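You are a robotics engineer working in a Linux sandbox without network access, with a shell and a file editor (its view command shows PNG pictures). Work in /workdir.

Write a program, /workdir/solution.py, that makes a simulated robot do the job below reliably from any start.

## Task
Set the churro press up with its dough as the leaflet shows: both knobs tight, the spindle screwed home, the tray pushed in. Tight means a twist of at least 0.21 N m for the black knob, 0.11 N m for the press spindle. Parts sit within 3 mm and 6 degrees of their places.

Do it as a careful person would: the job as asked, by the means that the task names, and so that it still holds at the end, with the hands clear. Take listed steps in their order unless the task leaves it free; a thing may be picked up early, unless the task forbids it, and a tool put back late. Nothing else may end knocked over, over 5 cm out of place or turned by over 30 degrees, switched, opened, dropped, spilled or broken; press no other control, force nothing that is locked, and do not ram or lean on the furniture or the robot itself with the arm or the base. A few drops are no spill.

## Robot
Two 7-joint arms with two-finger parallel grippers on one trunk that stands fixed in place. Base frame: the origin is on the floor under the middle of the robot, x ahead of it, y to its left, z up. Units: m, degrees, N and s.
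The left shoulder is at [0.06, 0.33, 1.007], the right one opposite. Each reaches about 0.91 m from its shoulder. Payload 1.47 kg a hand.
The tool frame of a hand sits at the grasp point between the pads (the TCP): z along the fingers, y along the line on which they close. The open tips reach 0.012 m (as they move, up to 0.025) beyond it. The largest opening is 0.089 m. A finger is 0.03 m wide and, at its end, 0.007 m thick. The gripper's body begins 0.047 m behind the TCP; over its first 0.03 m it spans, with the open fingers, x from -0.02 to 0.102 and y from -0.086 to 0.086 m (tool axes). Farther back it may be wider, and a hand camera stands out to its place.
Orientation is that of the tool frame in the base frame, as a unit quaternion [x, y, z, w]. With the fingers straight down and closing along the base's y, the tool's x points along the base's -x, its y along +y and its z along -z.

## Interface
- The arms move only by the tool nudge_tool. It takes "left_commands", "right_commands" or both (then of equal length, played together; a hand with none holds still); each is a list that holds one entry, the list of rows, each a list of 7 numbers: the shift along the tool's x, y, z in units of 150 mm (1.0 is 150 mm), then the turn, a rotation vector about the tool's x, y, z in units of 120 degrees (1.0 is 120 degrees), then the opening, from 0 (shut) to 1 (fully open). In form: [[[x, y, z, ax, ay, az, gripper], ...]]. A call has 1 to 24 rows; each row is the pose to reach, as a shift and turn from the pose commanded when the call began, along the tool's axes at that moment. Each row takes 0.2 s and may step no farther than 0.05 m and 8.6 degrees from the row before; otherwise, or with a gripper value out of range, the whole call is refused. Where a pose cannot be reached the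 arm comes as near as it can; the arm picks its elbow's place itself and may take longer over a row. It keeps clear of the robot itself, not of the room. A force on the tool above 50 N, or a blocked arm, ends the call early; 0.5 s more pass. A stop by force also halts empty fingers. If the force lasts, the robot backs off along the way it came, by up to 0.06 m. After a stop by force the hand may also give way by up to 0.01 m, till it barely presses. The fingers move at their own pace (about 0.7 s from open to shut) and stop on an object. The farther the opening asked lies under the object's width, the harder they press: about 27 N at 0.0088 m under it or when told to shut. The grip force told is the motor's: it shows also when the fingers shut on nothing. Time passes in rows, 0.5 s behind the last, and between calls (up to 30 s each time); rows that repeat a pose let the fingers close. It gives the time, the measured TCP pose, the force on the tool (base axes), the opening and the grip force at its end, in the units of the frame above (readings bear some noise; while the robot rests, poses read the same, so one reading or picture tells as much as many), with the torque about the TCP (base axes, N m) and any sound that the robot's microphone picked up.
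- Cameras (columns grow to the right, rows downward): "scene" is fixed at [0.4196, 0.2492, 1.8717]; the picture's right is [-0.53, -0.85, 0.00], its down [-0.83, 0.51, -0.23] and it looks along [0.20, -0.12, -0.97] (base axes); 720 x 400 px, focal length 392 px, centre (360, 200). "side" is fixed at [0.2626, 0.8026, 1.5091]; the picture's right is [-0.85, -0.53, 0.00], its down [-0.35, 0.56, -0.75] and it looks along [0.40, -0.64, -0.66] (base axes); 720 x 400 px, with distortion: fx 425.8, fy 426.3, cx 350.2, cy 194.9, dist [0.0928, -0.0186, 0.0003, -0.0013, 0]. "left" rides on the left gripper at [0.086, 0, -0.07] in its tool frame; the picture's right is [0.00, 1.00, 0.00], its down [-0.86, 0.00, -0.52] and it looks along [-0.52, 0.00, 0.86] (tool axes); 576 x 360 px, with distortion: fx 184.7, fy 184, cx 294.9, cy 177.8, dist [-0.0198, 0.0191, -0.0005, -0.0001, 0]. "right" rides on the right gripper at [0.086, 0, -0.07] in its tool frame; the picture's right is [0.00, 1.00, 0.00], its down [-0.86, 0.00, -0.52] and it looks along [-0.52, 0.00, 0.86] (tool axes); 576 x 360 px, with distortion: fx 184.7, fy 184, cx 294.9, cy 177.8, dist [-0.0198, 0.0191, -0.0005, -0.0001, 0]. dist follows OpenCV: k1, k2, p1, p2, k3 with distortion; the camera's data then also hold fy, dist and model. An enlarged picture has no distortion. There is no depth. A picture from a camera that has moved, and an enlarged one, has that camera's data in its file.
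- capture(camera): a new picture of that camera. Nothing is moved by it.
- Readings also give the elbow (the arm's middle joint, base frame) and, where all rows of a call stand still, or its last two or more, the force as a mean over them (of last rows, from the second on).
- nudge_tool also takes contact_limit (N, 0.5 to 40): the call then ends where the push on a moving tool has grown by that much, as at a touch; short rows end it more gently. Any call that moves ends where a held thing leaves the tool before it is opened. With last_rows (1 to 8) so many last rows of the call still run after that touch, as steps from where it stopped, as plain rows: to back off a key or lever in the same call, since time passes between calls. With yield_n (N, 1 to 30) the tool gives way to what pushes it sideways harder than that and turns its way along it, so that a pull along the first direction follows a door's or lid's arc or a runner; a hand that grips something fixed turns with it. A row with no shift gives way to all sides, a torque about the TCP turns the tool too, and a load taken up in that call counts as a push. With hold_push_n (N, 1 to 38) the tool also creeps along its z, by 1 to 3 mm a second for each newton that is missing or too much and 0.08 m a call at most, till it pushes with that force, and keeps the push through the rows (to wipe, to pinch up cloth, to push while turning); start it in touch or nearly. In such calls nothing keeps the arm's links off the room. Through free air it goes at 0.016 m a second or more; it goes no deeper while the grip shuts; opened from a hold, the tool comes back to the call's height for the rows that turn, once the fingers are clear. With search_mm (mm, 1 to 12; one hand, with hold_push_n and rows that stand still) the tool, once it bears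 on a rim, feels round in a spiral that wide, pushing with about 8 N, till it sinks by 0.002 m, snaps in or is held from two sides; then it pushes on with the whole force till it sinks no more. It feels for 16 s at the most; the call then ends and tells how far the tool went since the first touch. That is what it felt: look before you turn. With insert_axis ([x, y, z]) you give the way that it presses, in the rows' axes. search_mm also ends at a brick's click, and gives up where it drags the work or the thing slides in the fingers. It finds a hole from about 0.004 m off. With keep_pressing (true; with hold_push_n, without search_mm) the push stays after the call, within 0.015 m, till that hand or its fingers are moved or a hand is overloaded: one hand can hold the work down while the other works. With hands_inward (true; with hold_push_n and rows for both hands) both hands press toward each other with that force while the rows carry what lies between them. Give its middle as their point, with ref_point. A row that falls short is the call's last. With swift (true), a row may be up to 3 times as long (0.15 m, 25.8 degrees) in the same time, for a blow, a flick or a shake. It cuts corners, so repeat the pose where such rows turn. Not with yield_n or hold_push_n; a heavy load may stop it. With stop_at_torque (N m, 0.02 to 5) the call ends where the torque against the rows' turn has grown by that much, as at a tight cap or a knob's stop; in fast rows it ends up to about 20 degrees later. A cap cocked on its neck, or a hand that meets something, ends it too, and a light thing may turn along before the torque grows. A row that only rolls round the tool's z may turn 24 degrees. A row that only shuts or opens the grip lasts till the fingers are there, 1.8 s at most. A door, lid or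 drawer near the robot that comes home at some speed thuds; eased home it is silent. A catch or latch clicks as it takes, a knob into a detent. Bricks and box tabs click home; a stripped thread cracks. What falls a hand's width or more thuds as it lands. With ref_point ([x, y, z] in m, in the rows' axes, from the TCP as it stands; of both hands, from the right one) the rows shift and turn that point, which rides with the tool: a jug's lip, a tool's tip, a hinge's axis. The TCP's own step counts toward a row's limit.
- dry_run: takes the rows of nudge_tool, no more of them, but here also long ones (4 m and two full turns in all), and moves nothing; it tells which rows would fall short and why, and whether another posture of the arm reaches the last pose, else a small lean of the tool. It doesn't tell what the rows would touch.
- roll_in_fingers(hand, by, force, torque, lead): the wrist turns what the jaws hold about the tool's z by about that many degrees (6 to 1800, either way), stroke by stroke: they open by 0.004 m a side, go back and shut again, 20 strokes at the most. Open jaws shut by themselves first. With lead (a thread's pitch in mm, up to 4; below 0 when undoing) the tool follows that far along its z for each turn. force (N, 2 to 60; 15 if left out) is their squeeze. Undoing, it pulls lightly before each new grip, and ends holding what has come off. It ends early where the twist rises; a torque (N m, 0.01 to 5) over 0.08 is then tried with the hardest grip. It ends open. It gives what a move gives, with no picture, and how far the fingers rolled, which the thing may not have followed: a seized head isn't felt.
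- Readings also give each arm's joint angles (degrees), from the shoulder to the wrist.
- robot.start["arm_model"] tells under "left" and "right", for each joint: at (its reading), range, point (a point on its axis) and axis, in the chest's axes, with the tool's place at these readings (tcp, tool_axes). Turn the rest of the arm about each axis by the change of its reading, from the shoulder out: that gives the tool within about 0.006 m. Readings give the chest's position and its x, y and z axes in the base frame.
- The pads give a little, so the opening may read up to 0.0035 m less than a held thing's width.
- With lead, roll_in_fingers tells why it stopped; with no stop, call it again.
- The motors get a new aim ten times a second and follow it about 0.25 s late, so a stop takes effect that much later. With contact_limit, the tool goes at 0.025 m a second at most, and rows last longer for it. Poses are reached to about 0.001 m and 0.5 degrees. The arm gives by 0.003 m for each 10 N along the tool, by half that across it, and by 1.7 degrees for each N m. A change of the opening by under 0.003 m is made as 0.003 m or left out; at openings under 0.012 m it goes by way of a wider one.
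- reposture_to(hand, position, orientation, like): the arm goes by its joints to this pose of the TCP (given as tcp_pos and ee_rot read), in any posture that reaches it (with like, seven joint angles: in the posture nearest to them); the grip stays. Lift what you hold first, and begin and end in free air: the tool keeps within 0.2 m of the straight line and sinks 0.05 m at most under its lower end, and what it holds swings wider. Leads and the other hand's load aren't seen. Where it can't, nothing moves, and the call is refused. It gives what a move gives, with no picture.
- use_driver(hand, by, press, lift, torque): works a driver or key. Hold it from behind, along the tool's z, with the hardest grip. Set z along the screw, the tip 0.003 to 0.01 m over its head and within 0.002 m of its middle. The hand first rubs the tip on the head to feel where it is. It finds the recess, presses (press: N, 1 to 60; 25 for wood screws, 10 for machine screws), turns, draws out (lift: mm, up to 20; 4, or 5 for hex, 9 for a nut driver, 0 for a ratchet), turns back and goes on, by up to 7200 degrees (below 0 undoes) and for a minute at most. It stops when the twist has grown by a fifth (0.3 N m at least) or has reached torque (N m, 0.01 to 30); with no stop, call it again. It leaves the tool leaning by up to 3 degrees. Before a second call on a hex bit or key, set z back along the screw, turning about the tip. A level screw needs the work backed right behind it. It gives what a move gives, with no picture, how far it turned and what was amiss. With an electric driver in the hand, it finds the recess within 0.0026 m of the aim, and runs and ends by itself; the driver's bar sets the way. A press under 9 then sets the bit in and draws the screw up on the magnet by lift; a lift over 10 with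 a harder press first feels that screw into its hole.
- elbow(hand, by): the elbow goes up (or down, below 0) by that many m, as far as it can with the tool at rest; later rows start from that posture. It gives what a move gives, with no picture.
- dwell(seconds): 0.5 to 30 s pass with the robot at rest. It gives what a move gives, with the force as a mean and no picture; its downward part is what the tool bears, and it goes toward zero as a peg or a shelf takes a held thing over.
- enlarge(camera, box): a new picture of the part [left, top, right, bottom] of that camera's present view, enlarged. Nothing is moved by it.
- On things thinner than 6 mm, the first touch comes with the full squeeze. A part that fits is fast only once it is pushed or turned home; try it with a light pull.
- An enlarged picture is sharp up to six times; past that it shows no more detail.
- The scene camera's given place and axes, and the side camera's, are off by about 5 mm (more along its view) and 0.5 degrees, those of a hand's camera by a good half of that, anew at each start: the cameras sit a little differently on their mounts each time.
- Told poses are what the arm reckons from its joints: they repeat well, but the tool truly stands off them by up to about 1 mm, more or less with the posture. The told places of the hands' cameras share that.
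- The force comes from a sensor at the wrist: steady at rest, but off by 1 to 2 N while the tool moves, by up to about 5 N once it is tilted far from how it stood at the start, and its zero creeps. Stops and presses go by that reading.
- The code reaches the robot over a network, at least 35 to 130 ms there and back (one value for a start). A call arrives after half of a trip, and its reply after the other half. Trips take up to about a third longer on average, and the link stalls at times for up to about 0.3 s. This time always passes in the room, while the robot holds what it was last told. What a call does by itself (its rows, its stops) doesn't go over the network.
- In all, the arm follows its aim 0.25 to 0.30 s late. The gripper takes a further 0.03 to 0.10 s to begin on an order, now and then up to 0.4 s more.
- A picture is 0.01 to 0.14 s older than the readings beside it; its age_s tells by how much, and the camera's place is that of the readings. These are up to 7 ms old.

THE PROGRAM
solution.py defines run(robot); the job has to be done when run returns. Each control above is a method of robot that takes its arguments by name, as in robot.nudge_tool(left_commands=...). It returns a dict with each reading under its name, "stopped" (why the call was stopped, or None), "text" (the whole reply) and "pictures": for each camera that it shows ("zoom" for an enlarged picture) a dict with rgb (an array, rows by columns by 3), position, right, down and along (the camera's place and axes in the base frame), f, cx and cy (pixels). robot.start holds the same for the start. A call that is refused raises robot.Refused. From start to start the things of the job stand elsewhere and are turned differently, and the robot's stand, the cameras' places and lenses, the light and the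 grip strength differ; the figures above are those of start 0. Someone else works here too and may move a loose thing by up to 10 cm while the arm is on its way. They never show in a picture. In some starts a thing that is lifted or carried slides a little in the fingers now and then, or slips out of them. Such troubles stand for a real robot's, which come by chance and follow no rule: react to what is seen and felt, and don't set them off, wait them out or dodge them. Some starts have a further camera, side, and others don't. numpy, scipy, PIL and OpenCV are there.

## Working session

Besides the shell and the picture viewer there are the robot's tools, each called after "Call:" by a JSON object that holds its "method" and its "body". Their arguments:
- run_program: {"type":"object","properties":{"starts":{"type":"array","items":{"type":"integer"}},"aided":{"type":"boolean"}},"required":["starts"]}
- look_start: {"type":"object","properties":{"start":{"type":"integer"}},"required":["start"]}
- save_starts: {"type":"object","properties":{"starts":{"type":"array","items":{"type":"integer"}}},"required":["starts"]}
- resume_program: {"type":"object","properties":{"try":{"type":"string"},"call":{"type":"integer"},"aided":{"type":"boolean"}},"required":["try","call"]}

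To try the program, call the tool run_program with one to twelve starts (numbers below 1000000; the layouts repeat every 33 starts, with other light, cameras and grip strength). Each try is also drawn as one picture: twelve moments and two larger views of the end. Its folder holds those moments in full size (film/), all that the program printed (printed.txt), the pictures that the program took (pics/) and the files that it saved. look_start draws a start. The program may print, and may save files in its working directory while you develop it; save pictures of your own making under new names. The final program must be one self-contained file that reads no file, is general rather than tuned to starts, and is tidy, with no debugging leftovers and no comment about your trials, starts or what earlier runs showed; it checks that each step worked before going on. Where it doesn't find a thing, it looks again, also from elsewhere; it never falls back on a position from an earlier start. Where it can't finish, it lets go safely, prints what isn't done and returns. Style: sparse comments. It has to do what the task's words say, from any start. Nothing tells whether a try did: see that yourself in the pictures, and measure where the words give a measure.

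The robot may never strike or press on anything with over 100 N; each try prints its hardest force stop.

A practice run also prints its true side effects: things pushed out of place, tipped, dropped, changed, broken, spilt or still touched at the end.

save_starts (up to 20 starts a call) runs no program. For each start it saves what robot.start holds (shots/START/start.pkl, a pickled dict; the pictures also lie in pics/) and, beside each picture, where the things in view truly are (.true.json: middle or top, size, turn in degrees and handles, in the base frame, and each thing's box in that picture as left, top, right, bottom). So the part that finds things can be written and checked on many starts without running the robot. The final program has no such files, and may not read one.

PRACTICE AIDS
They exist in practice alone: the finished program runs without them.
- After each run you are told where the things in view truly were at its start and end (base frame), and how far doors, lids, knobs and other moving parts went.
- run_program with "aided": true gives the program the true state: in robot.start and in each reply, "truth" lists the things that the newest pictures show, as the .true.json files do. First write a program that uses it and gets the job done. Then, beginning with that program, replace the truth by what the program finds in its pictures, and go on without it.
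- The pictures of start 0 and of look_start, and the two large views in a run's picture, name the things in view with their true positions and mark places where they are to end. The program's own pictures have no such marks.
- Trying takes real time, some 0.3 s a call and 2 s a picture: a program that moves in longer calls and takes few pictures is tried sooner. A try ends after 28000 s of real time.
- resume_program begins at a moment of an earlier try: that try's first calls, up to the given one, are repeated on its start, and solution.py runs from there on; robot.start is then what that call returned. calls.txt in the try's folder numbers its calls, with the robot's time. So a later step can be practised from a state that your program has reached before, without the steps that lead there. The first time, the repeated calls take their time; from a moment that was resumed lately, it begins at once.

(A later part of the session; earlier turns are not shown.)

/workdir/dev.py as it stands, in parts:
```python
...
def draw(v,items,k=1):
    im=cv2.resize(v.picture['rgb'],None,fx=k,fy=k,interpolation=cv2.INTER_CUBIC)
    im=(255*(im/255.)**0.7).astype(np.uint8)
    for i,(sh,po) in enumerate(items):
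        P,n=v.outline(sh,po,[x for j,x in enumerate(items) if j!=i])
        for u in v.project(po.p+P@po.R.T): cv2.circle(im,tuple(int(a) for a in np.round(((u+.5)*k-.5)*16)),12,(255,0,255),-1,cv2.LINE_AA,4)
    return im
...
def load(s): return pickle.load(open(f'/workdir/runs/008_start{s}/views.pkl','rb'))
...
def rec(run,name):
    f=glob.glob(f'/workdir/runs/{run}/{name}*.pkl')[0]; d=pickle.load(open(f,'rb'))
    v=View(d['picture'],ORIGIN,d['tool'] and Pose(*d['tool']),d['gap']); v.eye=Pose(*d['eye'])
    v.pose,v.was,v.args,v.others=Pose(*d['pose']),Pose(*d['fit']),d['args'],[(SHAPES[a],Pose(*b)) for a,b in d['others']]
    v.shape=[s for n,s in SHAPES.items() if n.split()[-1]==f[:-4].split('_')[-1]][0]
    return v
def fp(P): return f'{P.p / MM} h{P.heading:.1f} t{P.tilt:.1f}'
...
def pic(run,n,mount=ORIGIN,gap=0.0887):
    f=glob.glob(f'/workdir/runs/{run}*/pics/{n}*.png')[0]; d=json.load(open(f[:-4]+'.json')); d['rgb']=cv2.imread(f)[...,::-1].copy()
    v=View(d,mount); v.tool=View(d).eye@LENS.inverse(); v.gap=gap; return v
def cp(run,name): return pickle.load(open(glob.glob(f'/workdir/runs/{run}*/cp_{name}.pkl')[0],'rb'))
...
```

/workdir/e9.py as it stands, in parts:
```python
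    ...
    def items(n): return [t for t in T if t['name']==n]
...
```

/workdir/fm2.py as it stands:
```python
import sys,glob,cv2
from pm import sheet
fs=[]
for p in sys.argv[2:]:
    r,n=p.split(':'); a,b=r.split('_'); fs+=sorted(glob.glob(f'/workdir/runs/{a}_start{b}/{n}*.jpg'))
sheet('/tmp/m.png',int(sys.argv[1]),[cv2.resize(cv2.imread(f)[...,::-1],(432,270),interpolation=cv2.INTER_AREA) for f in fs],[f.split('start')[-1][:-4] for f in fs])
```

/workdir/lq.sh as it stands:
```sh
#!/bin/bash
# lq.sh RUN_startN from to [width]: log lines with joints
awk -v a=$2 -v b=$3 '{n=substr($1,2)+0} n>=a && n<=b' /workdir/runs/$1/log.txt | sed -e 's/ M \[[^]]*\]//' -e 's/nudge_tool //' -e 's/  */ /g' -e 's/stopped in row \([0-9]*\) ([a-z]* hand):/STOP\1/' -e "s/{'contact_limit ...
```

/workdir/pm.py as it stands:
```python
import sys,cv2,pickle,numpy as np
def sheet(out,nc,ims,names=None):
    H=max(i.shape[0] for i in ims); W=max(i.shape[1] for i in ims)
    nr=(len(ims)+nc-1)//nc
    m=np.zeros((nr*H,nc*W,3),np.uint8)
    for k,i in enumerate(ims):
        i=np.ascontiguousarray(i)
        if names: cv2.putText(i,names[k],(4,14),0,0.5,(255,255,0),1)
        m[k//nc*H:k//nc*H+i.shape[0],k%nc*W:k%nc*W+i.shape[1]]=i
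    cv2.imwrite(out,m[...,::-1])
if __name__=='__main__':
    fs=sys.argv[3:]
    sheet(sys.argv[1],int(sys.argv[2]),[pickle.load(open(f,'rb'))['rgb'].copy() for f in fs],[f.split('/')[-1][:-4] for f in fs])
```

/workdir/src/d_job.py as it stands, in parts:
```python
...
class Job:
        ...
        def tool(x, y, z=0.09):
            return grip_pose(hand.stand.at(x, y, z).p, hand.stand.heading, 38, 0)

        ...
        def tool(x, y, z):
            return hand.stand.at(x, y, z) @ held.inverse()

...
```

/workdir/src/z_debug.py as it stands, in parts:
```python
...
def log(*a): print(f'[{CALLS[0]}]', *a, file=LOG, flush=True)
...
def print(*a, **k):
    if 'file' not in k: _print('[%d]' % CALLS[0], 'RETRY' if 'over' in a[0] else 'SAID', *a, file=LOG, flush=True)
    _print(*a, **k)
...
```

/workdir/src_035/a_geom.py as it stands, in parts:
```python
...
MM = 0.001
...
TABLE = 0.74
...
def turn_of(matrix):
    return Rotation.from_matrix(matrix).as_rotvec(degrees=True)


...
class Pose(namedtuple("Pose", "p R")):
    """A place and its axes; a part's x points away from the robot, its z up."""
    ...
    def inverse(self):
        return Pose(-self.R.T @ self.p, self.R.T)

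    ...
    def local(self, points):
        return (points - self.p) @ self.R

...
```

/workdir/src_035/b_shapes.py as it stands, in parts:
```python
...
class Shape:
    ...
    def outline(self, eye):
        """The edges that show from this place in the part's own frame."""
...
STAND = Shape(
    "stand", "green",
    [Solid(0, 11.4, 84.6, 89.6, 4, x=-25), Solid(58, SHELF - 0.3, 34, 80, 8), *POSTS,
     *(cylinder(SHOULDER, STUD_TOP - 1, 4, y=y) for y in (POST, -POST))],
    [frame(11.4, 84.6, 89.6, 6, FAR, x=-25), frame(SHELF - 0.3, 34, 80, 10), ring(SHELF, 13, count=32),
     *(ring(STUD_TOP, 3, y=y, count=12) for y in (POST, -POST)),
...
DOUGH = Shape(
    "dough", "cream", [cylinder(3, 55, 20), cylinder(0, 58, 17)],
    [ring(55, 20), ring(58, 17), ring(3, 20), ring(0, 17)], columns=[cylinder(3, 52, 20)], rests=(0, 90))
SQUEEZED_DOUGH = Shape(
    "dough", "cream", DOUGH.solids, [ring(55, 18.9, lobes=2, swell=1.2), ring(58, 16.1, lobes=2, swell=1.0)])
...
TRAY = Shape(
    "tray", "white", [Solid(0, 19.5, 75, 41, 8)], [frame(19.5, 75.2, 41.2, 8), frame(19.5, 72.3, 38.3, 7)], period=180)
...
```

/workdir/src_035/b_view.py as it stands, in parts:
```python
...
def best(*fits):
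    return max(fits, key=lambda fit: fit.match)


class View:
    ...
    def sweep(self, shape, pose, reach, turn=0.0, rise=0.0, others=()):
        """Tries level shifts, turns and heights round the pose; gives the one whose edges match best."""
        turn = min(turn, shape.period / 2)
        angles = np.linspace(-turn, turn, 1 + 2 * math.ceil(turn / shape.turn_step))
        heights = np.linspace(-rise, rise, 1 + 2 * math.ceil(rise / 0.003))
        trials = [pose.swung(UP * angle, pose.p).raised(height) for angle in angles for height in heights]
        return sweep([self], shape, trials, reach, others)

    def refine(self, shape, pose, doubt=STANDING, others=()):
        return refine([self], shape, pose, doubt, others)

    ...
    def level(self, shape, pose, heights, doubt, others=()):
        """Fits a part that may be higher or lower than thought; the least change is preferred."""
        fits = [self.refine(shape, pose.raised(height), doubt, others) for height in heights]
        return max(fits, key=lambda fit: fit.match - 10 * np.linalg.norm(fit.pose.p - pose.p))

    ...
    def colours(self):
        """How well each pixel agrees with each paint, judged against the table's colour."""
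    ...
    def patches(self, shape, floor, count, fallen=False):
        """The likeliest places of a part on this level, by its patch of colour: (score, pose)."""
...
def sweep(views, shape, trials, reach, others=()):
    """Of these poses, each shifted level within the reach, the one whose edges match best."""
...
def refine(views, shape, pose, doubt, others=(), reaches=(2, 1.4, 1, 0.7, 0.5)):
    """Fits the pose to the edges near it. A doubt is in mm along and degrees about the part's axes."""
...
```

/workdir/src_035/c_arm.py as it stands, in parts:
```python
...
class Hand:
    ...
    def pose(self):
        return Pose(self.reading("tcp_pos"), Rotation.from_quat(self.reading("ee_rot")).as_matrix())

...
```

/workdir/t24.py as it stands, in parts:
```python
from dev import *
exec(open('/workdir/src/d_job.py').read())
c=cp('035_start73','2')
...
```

```bash
cd /workdir; ./lq.sh 039_start79 845 878 | grep -v "FIT.*level"
```

```text
[845] l [ 570.5 139.6 1086.9] F [ 0.9 -1. 0.4] gap 54.3 0.1 q [ 8 -9 11 119 4 40 -3] 
[845] CHECKPOINT 12
[845] STEP 13 push the tray in 1248.3 351.6
[846] reposture_to l [ 469.7 500.3 1061. ] F [ 0.7 -1.2 0.6] gap 54.3 0.1 q [ -8 -25 -16 133 5 48 -28] 
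[847] reposture_to r [ 539.7 30. 1089.1] F [-0.5 1.8 -2.4] gap 50.2 0.2 q [ 17 -1 19 112 0 34 0] 
[848] FIT f153_stand sight_stand refine match 0.87 [664.21 102.57 739.95] h-1.6 t0.0 d [-0.21 -0.14 -0.05]
[849] reposture_to r [ 520. -115.8 1089.4] F [ 0. 1.2 -2.2] gap 50.2 0.1 q [ 15 -19 9 130 5 34 -4] 
[851] r [ 520.1 -116.6 1090.6] F [ 0.1 1.5 -2.3] gap 23.9 0.0 q [ 15 -19 9 130 6 34 -4] 
[852] r [541.9 -67.6 999.2] F [-1.4 2.1 -1.1] gap 23.9 0.0 q [ 27 5 -8 111 35 56 -85] 
[853] r [541.2 -66.8 807.9] F [-1.1 1.8 -0.9] gap 23.9 0.0 q [ 24 23 -2 119 52 35 -107] 
[854] FIT f154_tray sight_loose fit match 0.97 [611.83 -73.17 740.26] h-4.2 t0.0 d [-3.2 0.53 0.26]
[855] r [538.2 -67.5 794.6] F [-1.3 2. -1. ] gap 23.9 0.0 q [ 23 24 -1 120 55 34 -109] 
[856] r [538.7 -66.8 773.8] F [-1.3 2.2 -0.8] gap 23.9 0.1 q [ 23 27 0 119 56 32 -111] cl5 
[857] FIT f155_tray sight_loose fit match 0.99 [611.98 -73.43 740.32] h-4.3 t0.0 d [ 0.15 -0.26 0.32]
[858] r [538.7 -66.8 773.8] F [-1.1 2.2 -0.8] gap 2.7 24.9 q [ 23 27 0 119 56 32 -111] 
[859] r [538.8 -66.9 813.3] F [-1.4 2.2 -1.1] gap 0.0 20.1 q [ 24 22 -1 120 52 35 -106] 
[859] RETRY Starting this step over: the tray has left the fingers.
[860] r [538.7 -66.9 813.2] F [-1.5 2.1 -1.2] gap 14.1 0.0 q [ 24 22 -1 120 52 35 -106] 
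[861] r [538.7 -67. 853.5] F [-1.2 2.3 -1. ] gap 14.1 0.1 q [ 24 17 -2 120 47 39 -100] 
[862] r [ 537.8 -66.6 1060.3] F [-1.4 2.1 -1. ] gap 14.1 0.0 q [ 23 3 -4 105 31 64 -79] 
[863] reposture_to r [ 538.7 31.3 1090. ] F [-0.3 1.9 -2.2] gap 14.1 0.1 q [ 33 -1 4 112 0 33 0] 
[864] FIT f156_stand sight_stand refine match 0.89 [664.44 102.77 739.88] h-1.6 t0.0 d [ 0.23 0.2 -0.13]
[865] reposture_to r [ 451.8 -114.1 1089.7] F [-0.2 1.6 -2.2] gap 14.1 0.2 q [ 20 -31 8 140 8 36 -6] 
[867] reposture_to r [ 442.5 -5.6 1090.4] F [-0.1 1.4 -2.6] gap 14.1 0.0 q [ 18 -21 23 130 -2 36 18] 
[869] reposture_to r [ 371.1 -183.6 1090.1] F [ 0. 1.4 -2.6] gap 14.1 0.1 q [ 20 -55 4 153 6 47 -5] 
[871] reposture_to r [ 552. -242.9 1090. ] F [ 0.4 1.2 -2.1] gap 14.1 0.0 q [ 12 -19 -5 130 14 37 -26] 
[872] LEAD 0.96 [605.16 -73.93 739.85] h176.9 t0.4
[873] r [ 552. -242.7 1089.9] F [ 0.3 1.3 -2.2] gap 14.1 0.0 q [ 12 -19 -5 130 14 37 -26] 
[874] r [ 662.5 -95.4 1009.9] F [ 1.1 -1.4 -0.4] gap 14.1 0.1 q [ 34 61 2 22 -36 109 105] 
[875] r [ 662.5 -95.4 1010.1] F [ 1.1 -1.2 -0.3] gap 14.1 0.0 q [ 34 61 2 22 -36 109 105] 
[876] r [ 662.3 -95.7 1008.8] F [ 1.2 -1.2 -0.1] gap 14.1 0.0 q [ 34 62 2 21 -36 110 105] 
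[876] RETRY Starting this step over: the right hand did not get there (None).
[877] reposture_to r [ 538.9 30.6 1090.3] F [ 0.1 1.8 -2. ] gap 14.1 0.0 q [ 19 -1 18 112 1 34 0] 
[878] FIT f157_stand sight_stand refine match 0.88 [664.27 102.73 739.87] h-1.6 t0.0 d [-0.18 -0.04 -0.14]
```

```bash
cd /workdir; ./lq.sh 039_start88 822 829 | grep FIT; python3 fm2.py 3 039_88:f164 039_88:f165 039_88:f166 039_88:f167 039_88:f168 039_88:f172; for d in runs/03[159]_start*; do awk '/STEP 13/{f=1} f' $d/log.txt | grep "tray fitted level" | sed -e 's/.*match //' -e 's/\[.*\] h.* d \[//' -e 's/\]//' | awk '{printf "%s/%.0f ", $1, $NF}'; echo $d; done | sed -e 's/runs.//'
```

```text
[823] FIT f165_tray fitted level match 0.76 [ 728.13 -110.32 774.13] h3.7 t0.3 d [-1.05 0.77 -6.2 ]
[826] FIT f166_tray fitted level match 0.76 [539.51 68.62 767.56] h22.4 t0.6 d [ -0.52 0.41 -13.29]
[829] FIT f167_tray fitted level match 0.61 [554.52 74.08 766.48] h22.3 t0.2 d [-0.05 -0.03 -0.22]
[829] FIT f168_tray fitted refine match 0.61 [554.47 74.07 766.7 ] h22.3 t0.3 d [-0.11 -0.04 0. ]
[829] FIT f169_tray fitted level match 0.61 [554.55 74.05 766.4 ] h22.3 t0.2 d [-0.03 0.44 -0.3 ]
[829] FIT f170_tray fitted refine match 0.61 [554.47 74.06 766.7 ] h22.3 t0.3 d [-0.11 0.45 0. ]
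1.00/0 0.83/-0 0.64/1 0.72/1 031_start10
0.90/0 0.94/0 0.82/1 031_start13
1.00/-0 1.00/-0 0.85/-0 031_start14
0.94/-0 0.98/-1 0.92/-0 031_start15
0.96/-0 0.94/-1 0.84/-1 0.77/-1 0.92/-0 0.93/-1 0.82/-1 0.95/-1 031_start16
031_start17
0.75/-1 0.80/-0 0.88/-0 031_start18
0.80/-0 0.98/-0 0.97/-1 031_start19
0.79/-2 0.80/-2 0.82/-1 0.88/-1 031_start20
0.98/-0 0.95/0 0.86/1 0.90/1 031_start21
0.70/-1 0.97/-1 0.94/-1 0.84/-1 031_start22
0.93/-0 0.91/-0 0.86/-0 031_start6
0.98/-1 0.98/-1 0.93/-0 035_start17
035_start41
0.86/-0 0.87/-0 0.80/-0 035_start66
0.99/0 0.89/0 0.76/-0 035_start67
0.98/-1 0.99/-1 0.96/-1 0.87/-1 035_start68
0.62/-1 0.87/-1 0.95/-1 0.88/-1 0.81/-1 035_start69
1.00/-0 1.00/-0 0.95/-0 035_start70
0.92/-0 0.91/0 0.77/1 035_start71
0.98/-0 0.98/-1 0.71/-0 035_start73
0.93/-1 0.97/-1 0.73/-0 035_start75
0.90/-1 0.80/-1 0.98/-0 1.00/0 0.89/-0 035_start76
0.92/0 0.96/0 0.82/0 035_start77
0.98/-0 0.89/-0 0.88/-0 039_start41
0.70/-0 0.93/-0 0.97/-0 0.91/-1 039_start78
039_start79
1.00/-0 0.97/0 0.86/-0 039_start80
0.73/-1 0.93/-1 0.97/-1 0.95/-1 039_start81
0.98/-0 0.93/0 0.89/1 039_start82
0.99/-0 0.97/-0 1.00/-0 039_start83
0.97/-1 0.88/-1 0.88/-1 0.78/-1 039_start84
0.76/-1 0.79/-1 0.89/-1 0.95/-1 039_start85
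0.78/1 0.84/0 0.93/0 0.89/1 039_start86
1.00/-0 0.99/-1 0.91/-0 039_start87
0.76/-6 0.76/-13 0.61/-0 0.61/-0 039_start88
```

View /tmp/m.png

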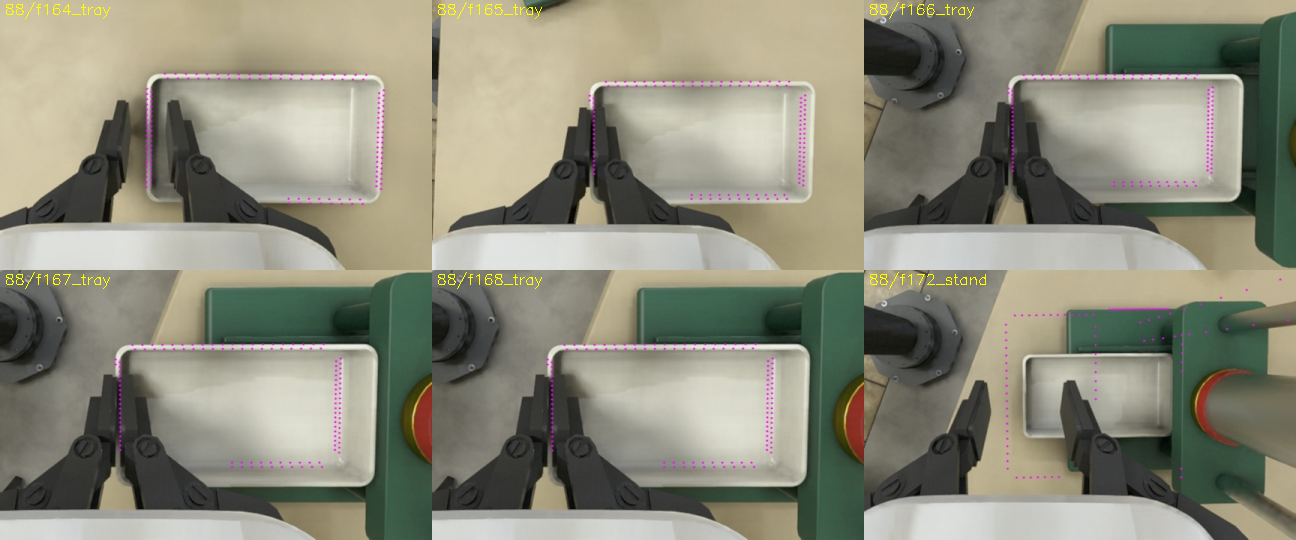

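```bash
cd /workdir; cat > t25.py <<'E'
from dev import *
import re
from multiprocessing import Pool
def case(a):
    run,name=a; v=rec(run,name); shape=SQUEEZED_DOUGH if v.shape is DOUGH else v.shape; pose=v.pose; others=v.others
    def fitted(start):
        fit = v.level(shape, start, -np.arange(0, 0.02, 0.004), (1, 1, 5, 0, 1.5, 2), others)
        slid = not -0.0025 < fit.pose.p[2] - start.p[2] < 0.004
        return fit if slid else v.refine(shape, start, (2, 2, 0, 0, 0.3, 2), others)
    a=fitted(pose); b=fitted(v.sweep(shape,pose,0.006,6,0,others))
    return run,name,a.match,(a.pose.p-pose.p)/MM,b.match,(b.pose.p-pose.p)/MM
jobs=[]
for d in sorted(glob.glob('runs/03[159]_start*')):
    seen=set()
    for m in re.finditer(r'\[(\d+)\] FIT (\S+) fitted level',open(d+'/log.txt').read()):
        if m[1] not in seen: seen.add(m[1]); jobs.append((d[5:],m[2]))
print(len(jobs))
with Pool(8) as p: R=p.map(case,jobs)
pickle.dump(R,open('/tmp/held.pkl','wb'))
E
nproc; OMP_NUM_THREADS=1 python3 t25.py; python3 - <<'E'
import pickle,numpy as np
np.set_printoptions(precision=1,suppress=True)
R=pickle.load(open('/tmp/held.pkl','rb'))
for run,n,ma,a,mb,b in R:
    if a[2]<-2.4 or b[2]<-2.4 or (ma>=.75 and mb>ma and np.linalg.norm(a-b)>0.7): print(run[:3],run[9:],n,'%.2f'%ma,a,'%.2f'%mb,b)
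E
```

```text
2
1081
031 10 f032_seal 0.36 [ -0.6  -0.1 -11.1] 0.95 [-2.5 -1.7 -0. ]
031 10 f142_knob 0.89 [-0.6 -0.3 -4.6] 0.88 [-0.7 -0.  -3.3]
031 14 f019_die 0.97 [ 0.1 -0.3 -2.7] 0.99 [ 0.1 -0.3 -2.8]
031 14 f030_seal 0.68 [-1.8  0.5 -2.8] 0.72 [-2.3 -0.6 -0. ]
031 14 f070_dough 0.41 [-0.6 -1.1 -5.9] 0.82 [ 0.3 -1.9 -0. ]
031 15 f114_knob 0.83 [-0.3  0.  -5.1] 0.62 [-1.3 -0.4 -0. ]
031 15 f127_knob 0.88 [-0.8  0.7  0. ] 0.89 [-1.9  1.1  0. ]
031 16 f027_seal 0.31 [-0.2  0.5 -4.8] 0.95 [-2.3  1.6  0. ]
031 16 f030_seal 0.22 [-0.3  0.  -3.4] 0.90 [-2.8  0.3 -0. ]
031 18 f171_tray 0.78 [1.2 1.1 0. ] 0.92 [-1.6  0.9 -0. ]
031 18 f173_tray 0.78 [ 0.1 -0.4  0. ] 0.93 [-2.8  0.2  0. ]
031 19 f027_seal 0.24 [ 0.4 -0.1 -8.9] 0.96 [-3.6 -1.5  0. ]
031 19 f030_seal 0.18 [ 0.1  0.1 -3.2] 0.93 [-4.4 -0.2  0. ]
031 20 f161_tray 0.81 [-0.3 -0.3  0. ] 0.82 [ 2.5 -0.4 -0. ]
031 22 f065_dough 0.82 [ 0.3 -1.2 -5.2] 0.96 [ 0.7 -1.5 -4.5]
031 22 f066_dough 0.84 [ 0.7 -0.6 -8.3] 0.61 [ 3.2  1.4 -0. ]
031 22 f119_knob 0.89 [-0.1 -0.3 -0. ] 0.83 [-0.4 -0.4 -2.5]
031 6 f017_die 0.99 [-0.5 -0.2 -3.6] 0.99 [-0.4 -0.5 -3.7]
031 6 f114_knob 0.80 [0.1 0.9 0. ] 0.88 [ 0.4 -0.4  0. ]
031 6 f168_tray 0.86 [ 0.1  0.6 -0. ] 0.93 [ 2.8 -0.   0. ]
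035 66 f107_knob 0.82 [ 0.1  0.7 -2.9] 0.69 [-0.6  0.1  0. ]
035 66 f117_knob 0.83 [-0.3 -0.2  0. ] 0.85 [-0.7  0.5 -2.7]
035 67 f111_knob 0.92 [-1.4  0.1 -0. ] 0.90 [-1.4 -0.  -2.5]
035 68 f064_dough 0.56 [-0.4 -1.  -2.9] 0.77 [ 0.6 -1.7  0. ]
035 68 f067_dough 0.56 [-0.3 -1.4 -5.5] 0.70 [ 1.8 -1.3 -0. ]
035 69 f119_knob 0.77 [ 0.1  0.4 -0. ] 0.87 [-1.  1.  0.]
035 69 f121_knob 0.86 [-0.3  0.  -0. ] 0.92 [-1.2  0.5 -2.6]
035 69 f129_knob 0.87 [-0.3 -0.4 -0. ] 0.97 [-1.3  0.6  0. ]
035 70 f029_seal 0.76 [ 0.3  0.7 -4.2] 0.68 [1.7 1.8 0. ]
035 70 f110_knob 0.88 [ 0.1 -0.8 -7. ] 1.00 [ 0.2 -1.2 -2.6]
035 73 f179_tray 0.88 [ 0.  -0.1  0. ] 0.96 [ 1.  -0.3 -0. ]
035 75 f126_knob 0.95 [ 0.4 -0.9 -0. ] 1.00 [-0.5 -2.1 -7.4]
035 76 f066_dough 0.80 [ 0.2  0.8 -3.3] 0.66 [ 1.   1.6 -0. ]
035 76 f115_knob 0.92 [-0.1 -0.1 -2.5] 0.82 [-0.1  0.2 -0. ]
035 76 f116_knob 0.79 [-0.4  0.2  0. ] 0.97 [-1.   0.7 -0. ]
035 77 f029_seal 0.23 [-0.2  0.  -3.2] 0.88 [-2.2  2.7  0. ]
039 41 f033_seal 0.50 [-0.6 -0.7 -6. ] 0.88 [ 0.4 -3.1 -0. ]
039 41 f036_seal 0.52 [-0.6  0.2 -7.9] 0.96 [-1.1 -2.5  0. ]
039 80 f161_tray 0.93 [-0.4  0.5  0. ] 0.97 [ 2.2 -0.1 -0. ]
039 81 f116_knob 0.82 [ 0.1 -0.3 -0. ] 0.92 [-1.2  0.   0. ]
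039 82 f029_seal 0.32 [ -0.3   0.2 -11.5] 0.77 [-2.7 -0.2 -0. ]
039 82 f069_dough 0.27 [ 0.  -0.1 -3.5] 0.68 [ 2.  -2.3 -0. ]
039 82 f120_knob 0.81 [-0.2  0.1  0. ] 0.87 [-0.4 -1.2  0. ]
039 83 f125_knob 0.82 [-0.1  0.2  0. ] 0.89 [0.  1.5 0. ]
039 84 f068_dough 0.64 [ 0.6 -1.  -7.9] 0.53 [1.5 1.3 0. ]
039 84 f151_spindle 0.91 [-0.8  0.6 -2.7] 0.88 [-0.3  0.5 -3.4]
039 85 f094_piston 0.75 [-0.9 -0.2 -2.6] 0.62 [ 0.4 -1.5 -0. ]
039 85 f179_tray 0.86 [0.1 0.2 0. ] 0.89 [ 3.   0.2 -0. ]
039 86 f168_tray 0.84 [ 0.6 -0.2 -0. ] 0.91 [ 3.  -0.2  0. ]
039 87 f134_knob 0.56 [-0.1  0.3  0. ] 0.70 [-0.6 -0.2 -4.2]
039 87 f161_spindle 0.94 [ 0.6 -0.4 -3.4] 0.91 [ 1.3 -0.6 -3.5]
039 88 f088_piston 0.85 [ 0.4 -0.3 -4.7] 0.64 [ 2.1 -1.6  0. ]
039 88 f165_tray 0.76 [-1.1  0.8 -6.2] 0.64 [-2.3  0.6 -0. ]
039 88 f166_tray 0.76 [ -0.5   0.4 -13.3] 0.81 [5.7 2.5 0. ]
```

```bash
cd /workdir; cat > t26.py <<'E'
from dev import *
exec(open('/workdir/src/d_job.py').read())
c=cp('039_start88','12')
class R: start={**c['hands'][0][3], **c['hands'][1][3], **c['start']}
job=Job(R)
P=lambda p: None if p is None else Pose(*p)
for t,(p,s) in zip(job.things,c['things']): t.pose,t.seat=P(p),P(s)
fs=sorted(glob.glob('runs/039_start88/pics/*_zoom.png'),key=lambda f:int(os.path.basename(f).split('_')[0]))
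ims=[]
for f in fs[-25:-20]:
    n=os.path.basename(f).split('_')[0]+'_zoom'
    v=pic('039_start88',n,gap=0.05); print(n,v.tool.p/MM); items=[]
    for sc,po in v.patches(STAND,TABLE,4):
        fit=best(*(v.fit(STAND,po,*s,(20,20,4,0,0,20),job.fitted(po)) for s in((.022,6,0),(.012,3,.009))))
        print('  ',round(sc,2),fp(po),round(fit.match,2),fp(fit.pose)); items.append((STAND,fit.pose))
    ims.append(np.vstack([draw(v,items[:1])[...,::-1],np.dstack([v.colours['green']]*3)*255]).astype(np.uint8))
cv2.imwrite('/tmp/m.png',np.hstack([cv2.resize(i,(400,500)) for i in ims[:4]]))
E
python3 t26.py
```

```text
911_zoom [ 581.38   26.   1089.79]
   0.46 [748. 160. 740.] h28.0 t0.0 0.37 [725.72 139.98 745.23] h21.2 t0.0
913_zoom [ 582.86 -179.07 1089.95]
   0.35 [734.  80. 740.] h-14.0 t0.0 0.38 [727.51  92.44 748.69] h-12.2 t0.0
915_zoom [ 532.63  -49.81 1089.88]
   0.41 [710. 138. 740.] h22.0 t0.0 1.0 [710.02 136.09 738.85] h21.6 t0.0
917_zoom [ 627.78   77.23 1090.05]
   0.59 [718. 144. 740.] h22.0 t0.0 0.77 [713.59 138.67 737.04] h21.6 t0.0
919_zoom [ 598.91 -303.84 1090.29]
```

View /tmp/m.png

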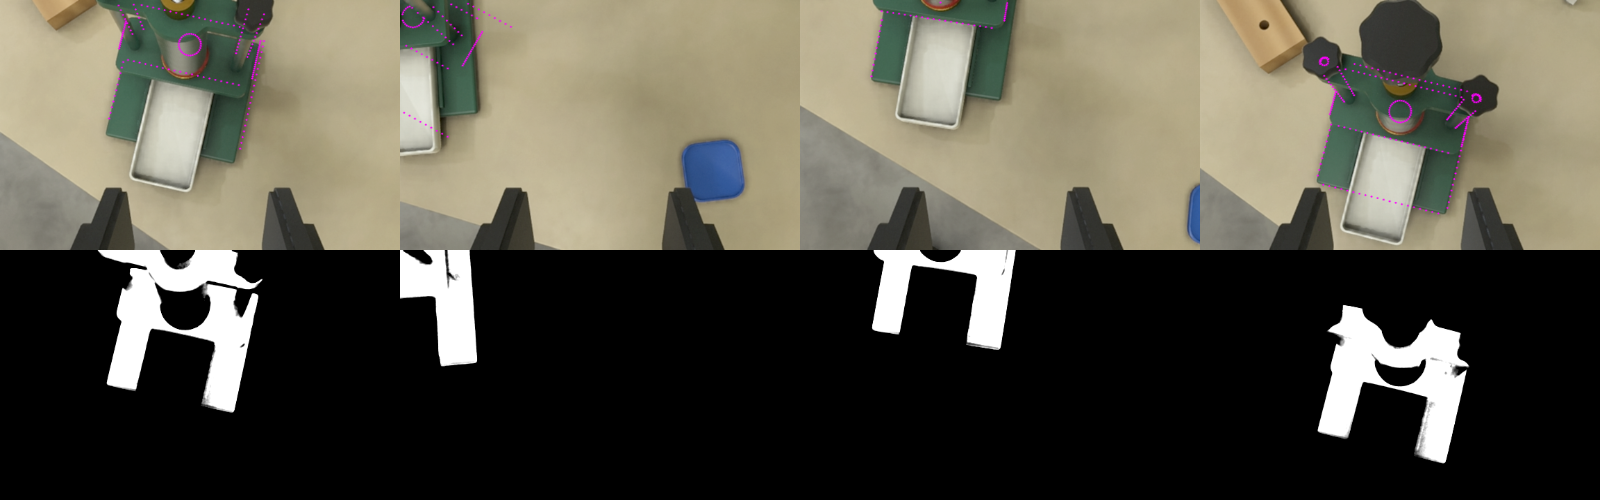

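```bash
cd /workdir; cat > t27.py <<'E'
from dev import *
ims=[]
for run,n in (('039_start88','f165'),('039_start88','f166'),('039_start86','f168')):
    v=rec(run,n); pose=v.pose
    if n=='f166':
        a=rec(run,'f165'); pose=v.tool@a.tool.inverse()@a.pose
    for doubt in ((1,1,5,0,1.5,2),(2,2,0,0,.3,2),(2,2,5,3,3,2)):
        for st in (pose,v.sweep(TRAY,pose,.006,6,0)):
            f=v.refine(TRAY,st,doubt); print(n,doubt,round(f.match,2),pose.local(f.pose.p)/MM,turn_of(pose.R.T@f.pose.R),len(v.outline(TRAY,f.pose)[0]))
    ims.append(draw(v,[(TRAY,pose)],2.5)[150:750,350:1400])
cv2.imwrite('/tmp/m.png',np.vstack(ims[::2])[...,::-1])
E
python3 t27.py
```

```text
f165 (1, 1, 5, 0, 1.5, 2) 0.64 [-0.81  0.7   1.01] [ 0.   -0.11  0.44] 121
f165 (1, 1, 5, 0, 1.5, 2) 0.9 [-1.09  0.81 -1.36] [ 0.   -0.36  0.52] 121
f165 (2, 2, 0, 0, 0.3, 2) 0.53 [0.5  0.78 0.  ] [ 0.   -0.02  0.49] 113
f165 (2, 2, 0, 0, 0.3, 2) 0.64 [-2.22  0.77  0.01] [-0.    0.03  0.47] 121
f165 (2, 2, 5, 3, 3, 2) 0.7 [-1.59  0.72  3.42] [0.25 1.63 0.36] 121
f165 (2, 2, 5, 3, 3, 2) 0.98 [-1.08  1.   -0.74] [0.64 0.23 0.58] 121
f166 (1, 1, 5, 0, 1.5, 2) 0.64 [ 0.49  0.93 -0.79] [ 0.   -0.55  0.48] 109
f166 (1, 1, 5, 0, 1.5, 2) 0.93 [-1.53  0.95 -0.86] [0.   0.08 0.41] 121
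f166 (2, 2, 0, 0, 0.3, 2) 0.58 [0.22 0.94 0.  ] [0.   0.   0.45] 106
f166 (2, 2, 0, 0, 0.3, 2) 0.78 [-2.69  0.93  0.03] [0.   0.01 0.41] 106
f166 (2, 2, 5, 3, 3, 2) 0.67 [-1.92  0.96  3.45] [0.31 1.67 0.44] 121
f166 (2, 2, 5, 3, 3, 2) 0.97 [-1.56  1.1  -0.44] [0.5  0.48 0.52] 121
f168 (1, 1, 5, 0, 1.5, 2) 0.5 [0.38 0.1  0.71] [ 0.    0.33 -0.09] 121
f168 (1, 1, 5, 0, 1.5, 2) 0.49 [0.39 0.09 0.71] [ 0.    0.47 -0.11] 121
f168 (2, 2, 0, 0, 0.3, 2) 0.47 [ 0.57 -0.18  0.  ] [ 0.   -0.01 -0.38] 121
f168 (2, 2, 0, 0, 0.3, 2) 0.46 [ 0.59 -0.17  0.  ] [ 0.   -0.02 -0.37] 121
f168 (2, 2, 5, 3, 3, 2) 0.49 [0.34 0.13 0.86] [ 0.02  0.64 -0.08] 121
f168 (2, 2, 5, 3, 3, 2) 0.5 [0.37 0.18 0.89] [ 0.18  0.62 -0.07] 121
```

View /tmp/m.png

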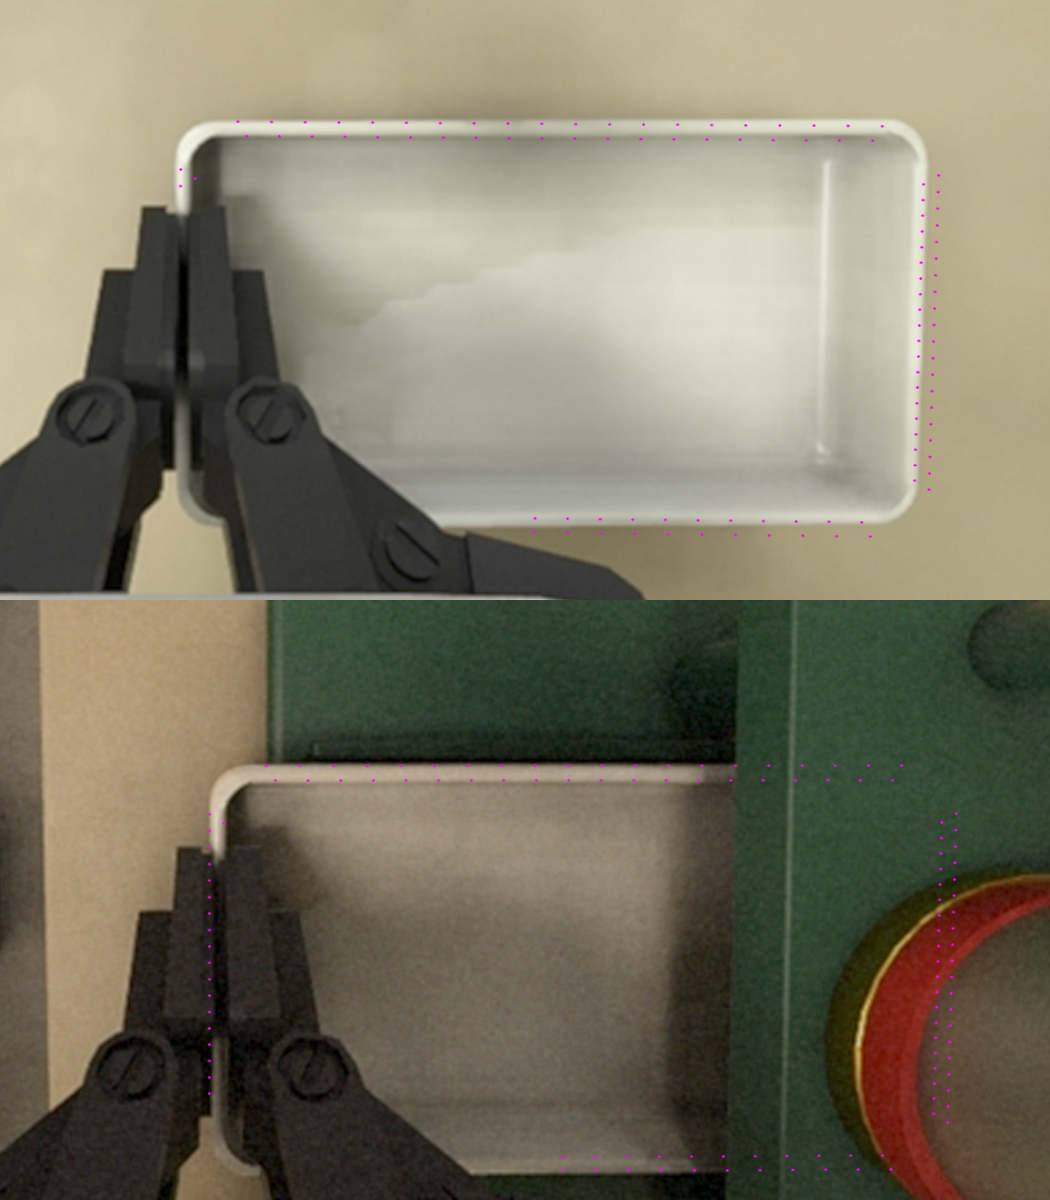

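```bash
cd /workdir; ./lq.sh 039_start41 300 345 175 | grep -v "FIT.*level" | sed -e "s/{'stop_at_torque': 0.2}/T/" -e 's/reposture_to/rp/' ; grep SEATED runs/039_start41/log.txt | tail -14
```

```text
[300] SEATED knob [ 0.75 -61.87 200.12] h15.5 t0.0 [0.75 0.13 2.12] 1.0 30
[300] CHECKPOINT 8
[300] STEP 9 tighten the left knob 278.0 383.4
[301] rp r [ 469.5 -420.1 1059.4] F [-0.4 -0.8 0.3] gap 50.0 0.1 q [ -4 -30 -9 138 1 48 -14] 
[302] l [ 469.6 500.3 1059.9] F [-0.1 -0.4 0.3] gap 43.6 0.1 q [ -7 -25 -17 133 4 48 -26] 
[303] l [ 602.8 225. 1031.1] F [-0.2 -0.4 0.3] gap 43.6 0.2 q [ 5 -5 6 124 1 31 -1] 
[304] l [ 701.4 207.7 1031.8] F [-0.5 -0.2 0.5] gap 43.6 0.1 q [ 5 14 6 101 -2 36 1] 
[305] FIT f149_stand sight_stand refine match 0.80 [704.89 144.44 740.04] h3.5 t0.0 d [ 0.72 -0.49 0.24]
[306] SEATED knob [ -0.22 63.16 200.47] h19.4 t0.0 [-0.28 0.9 2.57] 0.98 30
[307] l [ 702. 206.7 1002.1] F [ 0. -0.3 0.3] gap 43.6 0.1 q [ -6 17 15 100 16 37 -40] 
[308] l [700.6 207.2 971.4] F [-0.1 -0.4 0. ] gap 43.6 0.1 q [ -6 19 16 102 17 34 -41] cl5 
[309] dwell l [700.7 207.3 971.6] F [ 0. -0.3 0.1] gap 43.6 0.1 q [ -6 19 16 102 17 34 -41] {'seconds': 0.5} 
[310] dwell l [700.7 207.3 971.6] F [-0.1 -0.4 0.1] gap 43.6 0.0 q [ -6 19 16 102 17 34 -41] {'seconds': 0.5} 
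[311] dwell l [700.7 207.3 971.6] F [-0.1 -0.4 0. ] gap 43.6 0.1 q [ -6 19 16 102 17 34 -41] {'seconds': 0.5} 
[311] TWIST 0.04
[312] l [702.1 209.6 971.8] F [1.2 2.1 1.7] gap 30.0 25.7 q [ -8 20 17 101 18 36 -46] T 
[313] l [702.1 209.6 971.8] F [-0.3 -0.3 0.3] gap 38.0 0.0 q [ -8 20 17 101 18 36 -46] 
[314] l [699.7 206.1 971.4] F [0.3 0. 0.2] gap 38.0 0.1 q [ 25 19 -12 101 -20 36 48] 
[315] l [700.1 211.2 971.4] F [0.7 3.9 0.1] gap 30.0 25.7 q [ -8 20 17 101 18 36 -46] T 
[316] l [700. 211.1 971.4] F [ 0.2 -0.3 -0.2] gap 38.0 0.1 q [ -8 20 17 101 18 36 -46] 
[317] l [700.1 204.1 970.8] F [-0.4 1.4 -0.4] gap 38.4 0.1 q [ 25 20 -12 100 -20 38 48] 
[318] l [701.2 210. 971.4] F [3.9 5.1 0.2] gap 30.8 26.0 q [ -7 20 16 101 17 36 -46] T 
[319] l [701.2 210.1 971.4] F [0. 0.3 0.2] gap 38.4 0.0 q [ -7 20 16 101 17 36 -45] 
[320] l [698.6 204. 970. ] F [0.1 0.6 0.2] gap 38.4 0.4 q [ 25 20 -11 101 -20 37 48] 
[321] l [698.7 212.1 970.2] F [2.5 6.4 0.6] gap 31.6 25.9 q [ -7 20 16 102 17 36 -46] T 
[322] l [698.7 212.1 970.2] F [-0.2 0.1 -0.2] gap 38.0 0.0 q [ -7 20 16 102 17 36 -46] 
[323] l [699.3 203.9 970.7] F [0.3 2.4 0.2] gap 38.4 0.7 q [ 24 20 -11 100 -20 38 47] 
[324] l [699.6 211.2 970.9] F [3.9 6.5 0. ] gap 31.6 26.0 q [ -7 20 16 101 16 36 -44] T 
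[325] l [699.6 211.3 970.9] F [-0.1 -0.2 0.1] gap 38.4 0.0 q [ -7 20 16 101 16 36 -45] 
[326] l [698.5 203. 970. ] F [-0.8 2.1 -0.4] gap 38.4 0.7 q [ 24 20 -10 100 -20 39 46] 
[327] l [698.7 211.6 970.6] F [6. 5.2 0.4] gap 30.4 25.9 q [ -6 20 15 101 16 37 -44] T 
[328] l [698.7 211.6 970.6] F [ 0.2 -0.1 0.2] gap 38.4 0.1 q [ -6 20 15 101 15 37 -44] 
[329] l [699. 203.5 970.1] F [-0.1 2.6 0.7] gap 38.8 1.1 q [ 24 20 -10 99 -19 39 46] 
[330] l [698.4 211.8 970.5] F [ 4.6 6.2 -0.1] gap 31.6 26.0 q [ -6 20 15 101 15 37 -44] T 
[331] l [698.5 211.8 970.5] F [ 0. -0.4 0. ] gap 38.4 0.0 q [ -6 20 15 101 15 37 -44] 
[332] l [699. 203.3 969.7] F [ 0. 2.6 -0.3] gap 38.8 0.9 q [ 23 21 -10 98 -19 40 46] 
[333] l [698.4 211.7 970.2] F [4. 5.6 0.3] gap 31.6 25.8 q [ -6 20 15 101 14 37 -43] T 
[334] l [698.4 211.8 970.2] F [-0.1 -0.1 0.3] gap 38.0 0.0 q [ -6 20 15 101 14 37 -43] 
[335] l [698.7 203.5 969.6] F [ 0. 2.6 -0.4] gap 38.8 1.6 q [ 23 21 -9 98 -19 41 45] 
[336] l [698.6 211.6 969.8] F [1.1 6.3 1.1] gap 32.0 26.6 q [ -6 20 15 100 13 37 -42] T 
[337] l [698.6 211.7 969.8] F [ 0.1 -0.2 0.4] gap 38.4 0.1 q [ -6 20 15 100 13 37 -42] 
[338] l [699.7 203.1 969.1] F [-0.5 3. -0.2] gap 38.8 1.6 q [ 23 21 -9 98 -19 41 45] 
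[339] l [698.7 211.2 969.6] F [4.8 6.3 0.1] gap 31.6 26.6 q [ -5 20 15 100 13 38 -42] T 
[340] l [698.8 211.3 969.6] F [-0.2 -0.3 0.1] gap 38.0 0.1 q [ -5 20 15 100 13 38 -42] 
[341] l [698.9 203.3 969.2] F [ 0.5 2.9 -0.1] gap 38.4 1.7 q [ 23 21 -9 97 -19 42 46] 
[342] l [698.5 211.6 969.5] F [2.5 7.1 0.1] gap 32.0 25.5 q [ -5 20 15 100 13 38 -42] T 
[343] l [698.5 211.7 969.4] F [-0.1 0. 0.1] gap 38.4 0.1 q [ -6 20 15 100 13 38 -42] 
[344] l [699.3 203.2 969.3] F [0.5 3.6 0.3] gap 39.2 1.9 q [ 23 21 -9 98 -19 41 45] 
[345] l [698.6 211.3 970. ] F [3.4 7.9 0.4] gap 31.6 25.7 q [ -5 20 15 100 12 38 -42] T 
[270] SEATED knob [  0.05  62.26 199.61] h19.7 t0.0 [0.05 0.26 1.61] 1.0 30
[300] SEATED knob [  0.75 -61.87 200.12] h15.5 t0.0 [0.75 0.13 2.12] 1.0 30
[306] SEATED knob [ -0.22  63.16 200.47] h19.4 t0.0 [-0.28  0.9   2.57] 0.98 30
[644] SEATED knob [ -1.69  64.15 190.43] h-15.3 t0.0 [-1.74  1.89 -0.22] 0.96 2115
[865] SEATED knob [ -0.16  63.13 195.78] h-32.4 t0.0 [-0.21  0.87  5.12] 0.98 2115
[1091] SEATED knob [  0.11  62.8  196.53] h12.5 t0.0 [0.06 0.54 5.87] 0.98 2115
[1402] SEATED knob [ -0.41  63.07 192.98] h16.8 t0.0 [-0.46  0.8   2.33] 0.96 2115
[1585] SEATED knob [ -0.23  62.98 192.87] h-32.3 t0.0 [-0.28  0.72  2.37] 1.0 2319
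[1591] SEATED knob [ -0.07 -60.17 196.7 ] h15.2 t0.0 [-0.82  1.7  -1.2 ] 0.96 30
[1764] SEATED knob [  0.64 -61.95 192.65] h-30.9 t0.0 [-0.11 -0.08  2.15] 0.98 2176
[1797] SEATED spindle [  0.13   0.49 201.75] h12.0 t0.0 [-0.45  0.68 -1.25] 0.85 30
[1801] SEATED spindle [ -0.17   1.42 201.7 ] h12.1 t0.0 [-0.31  0.93  0.2 ] 0.99 30
[1925] SEATED spindle [  0.01   1.19 178.28] h-3.2 t0.0 [-0.12  0.69  0.28] 1.0 1473
[1957] SEATED tray [-28.99   0.21  14.39] h-0.1 t0.0 [0.51 0.21 0.39] 0.88 0
```

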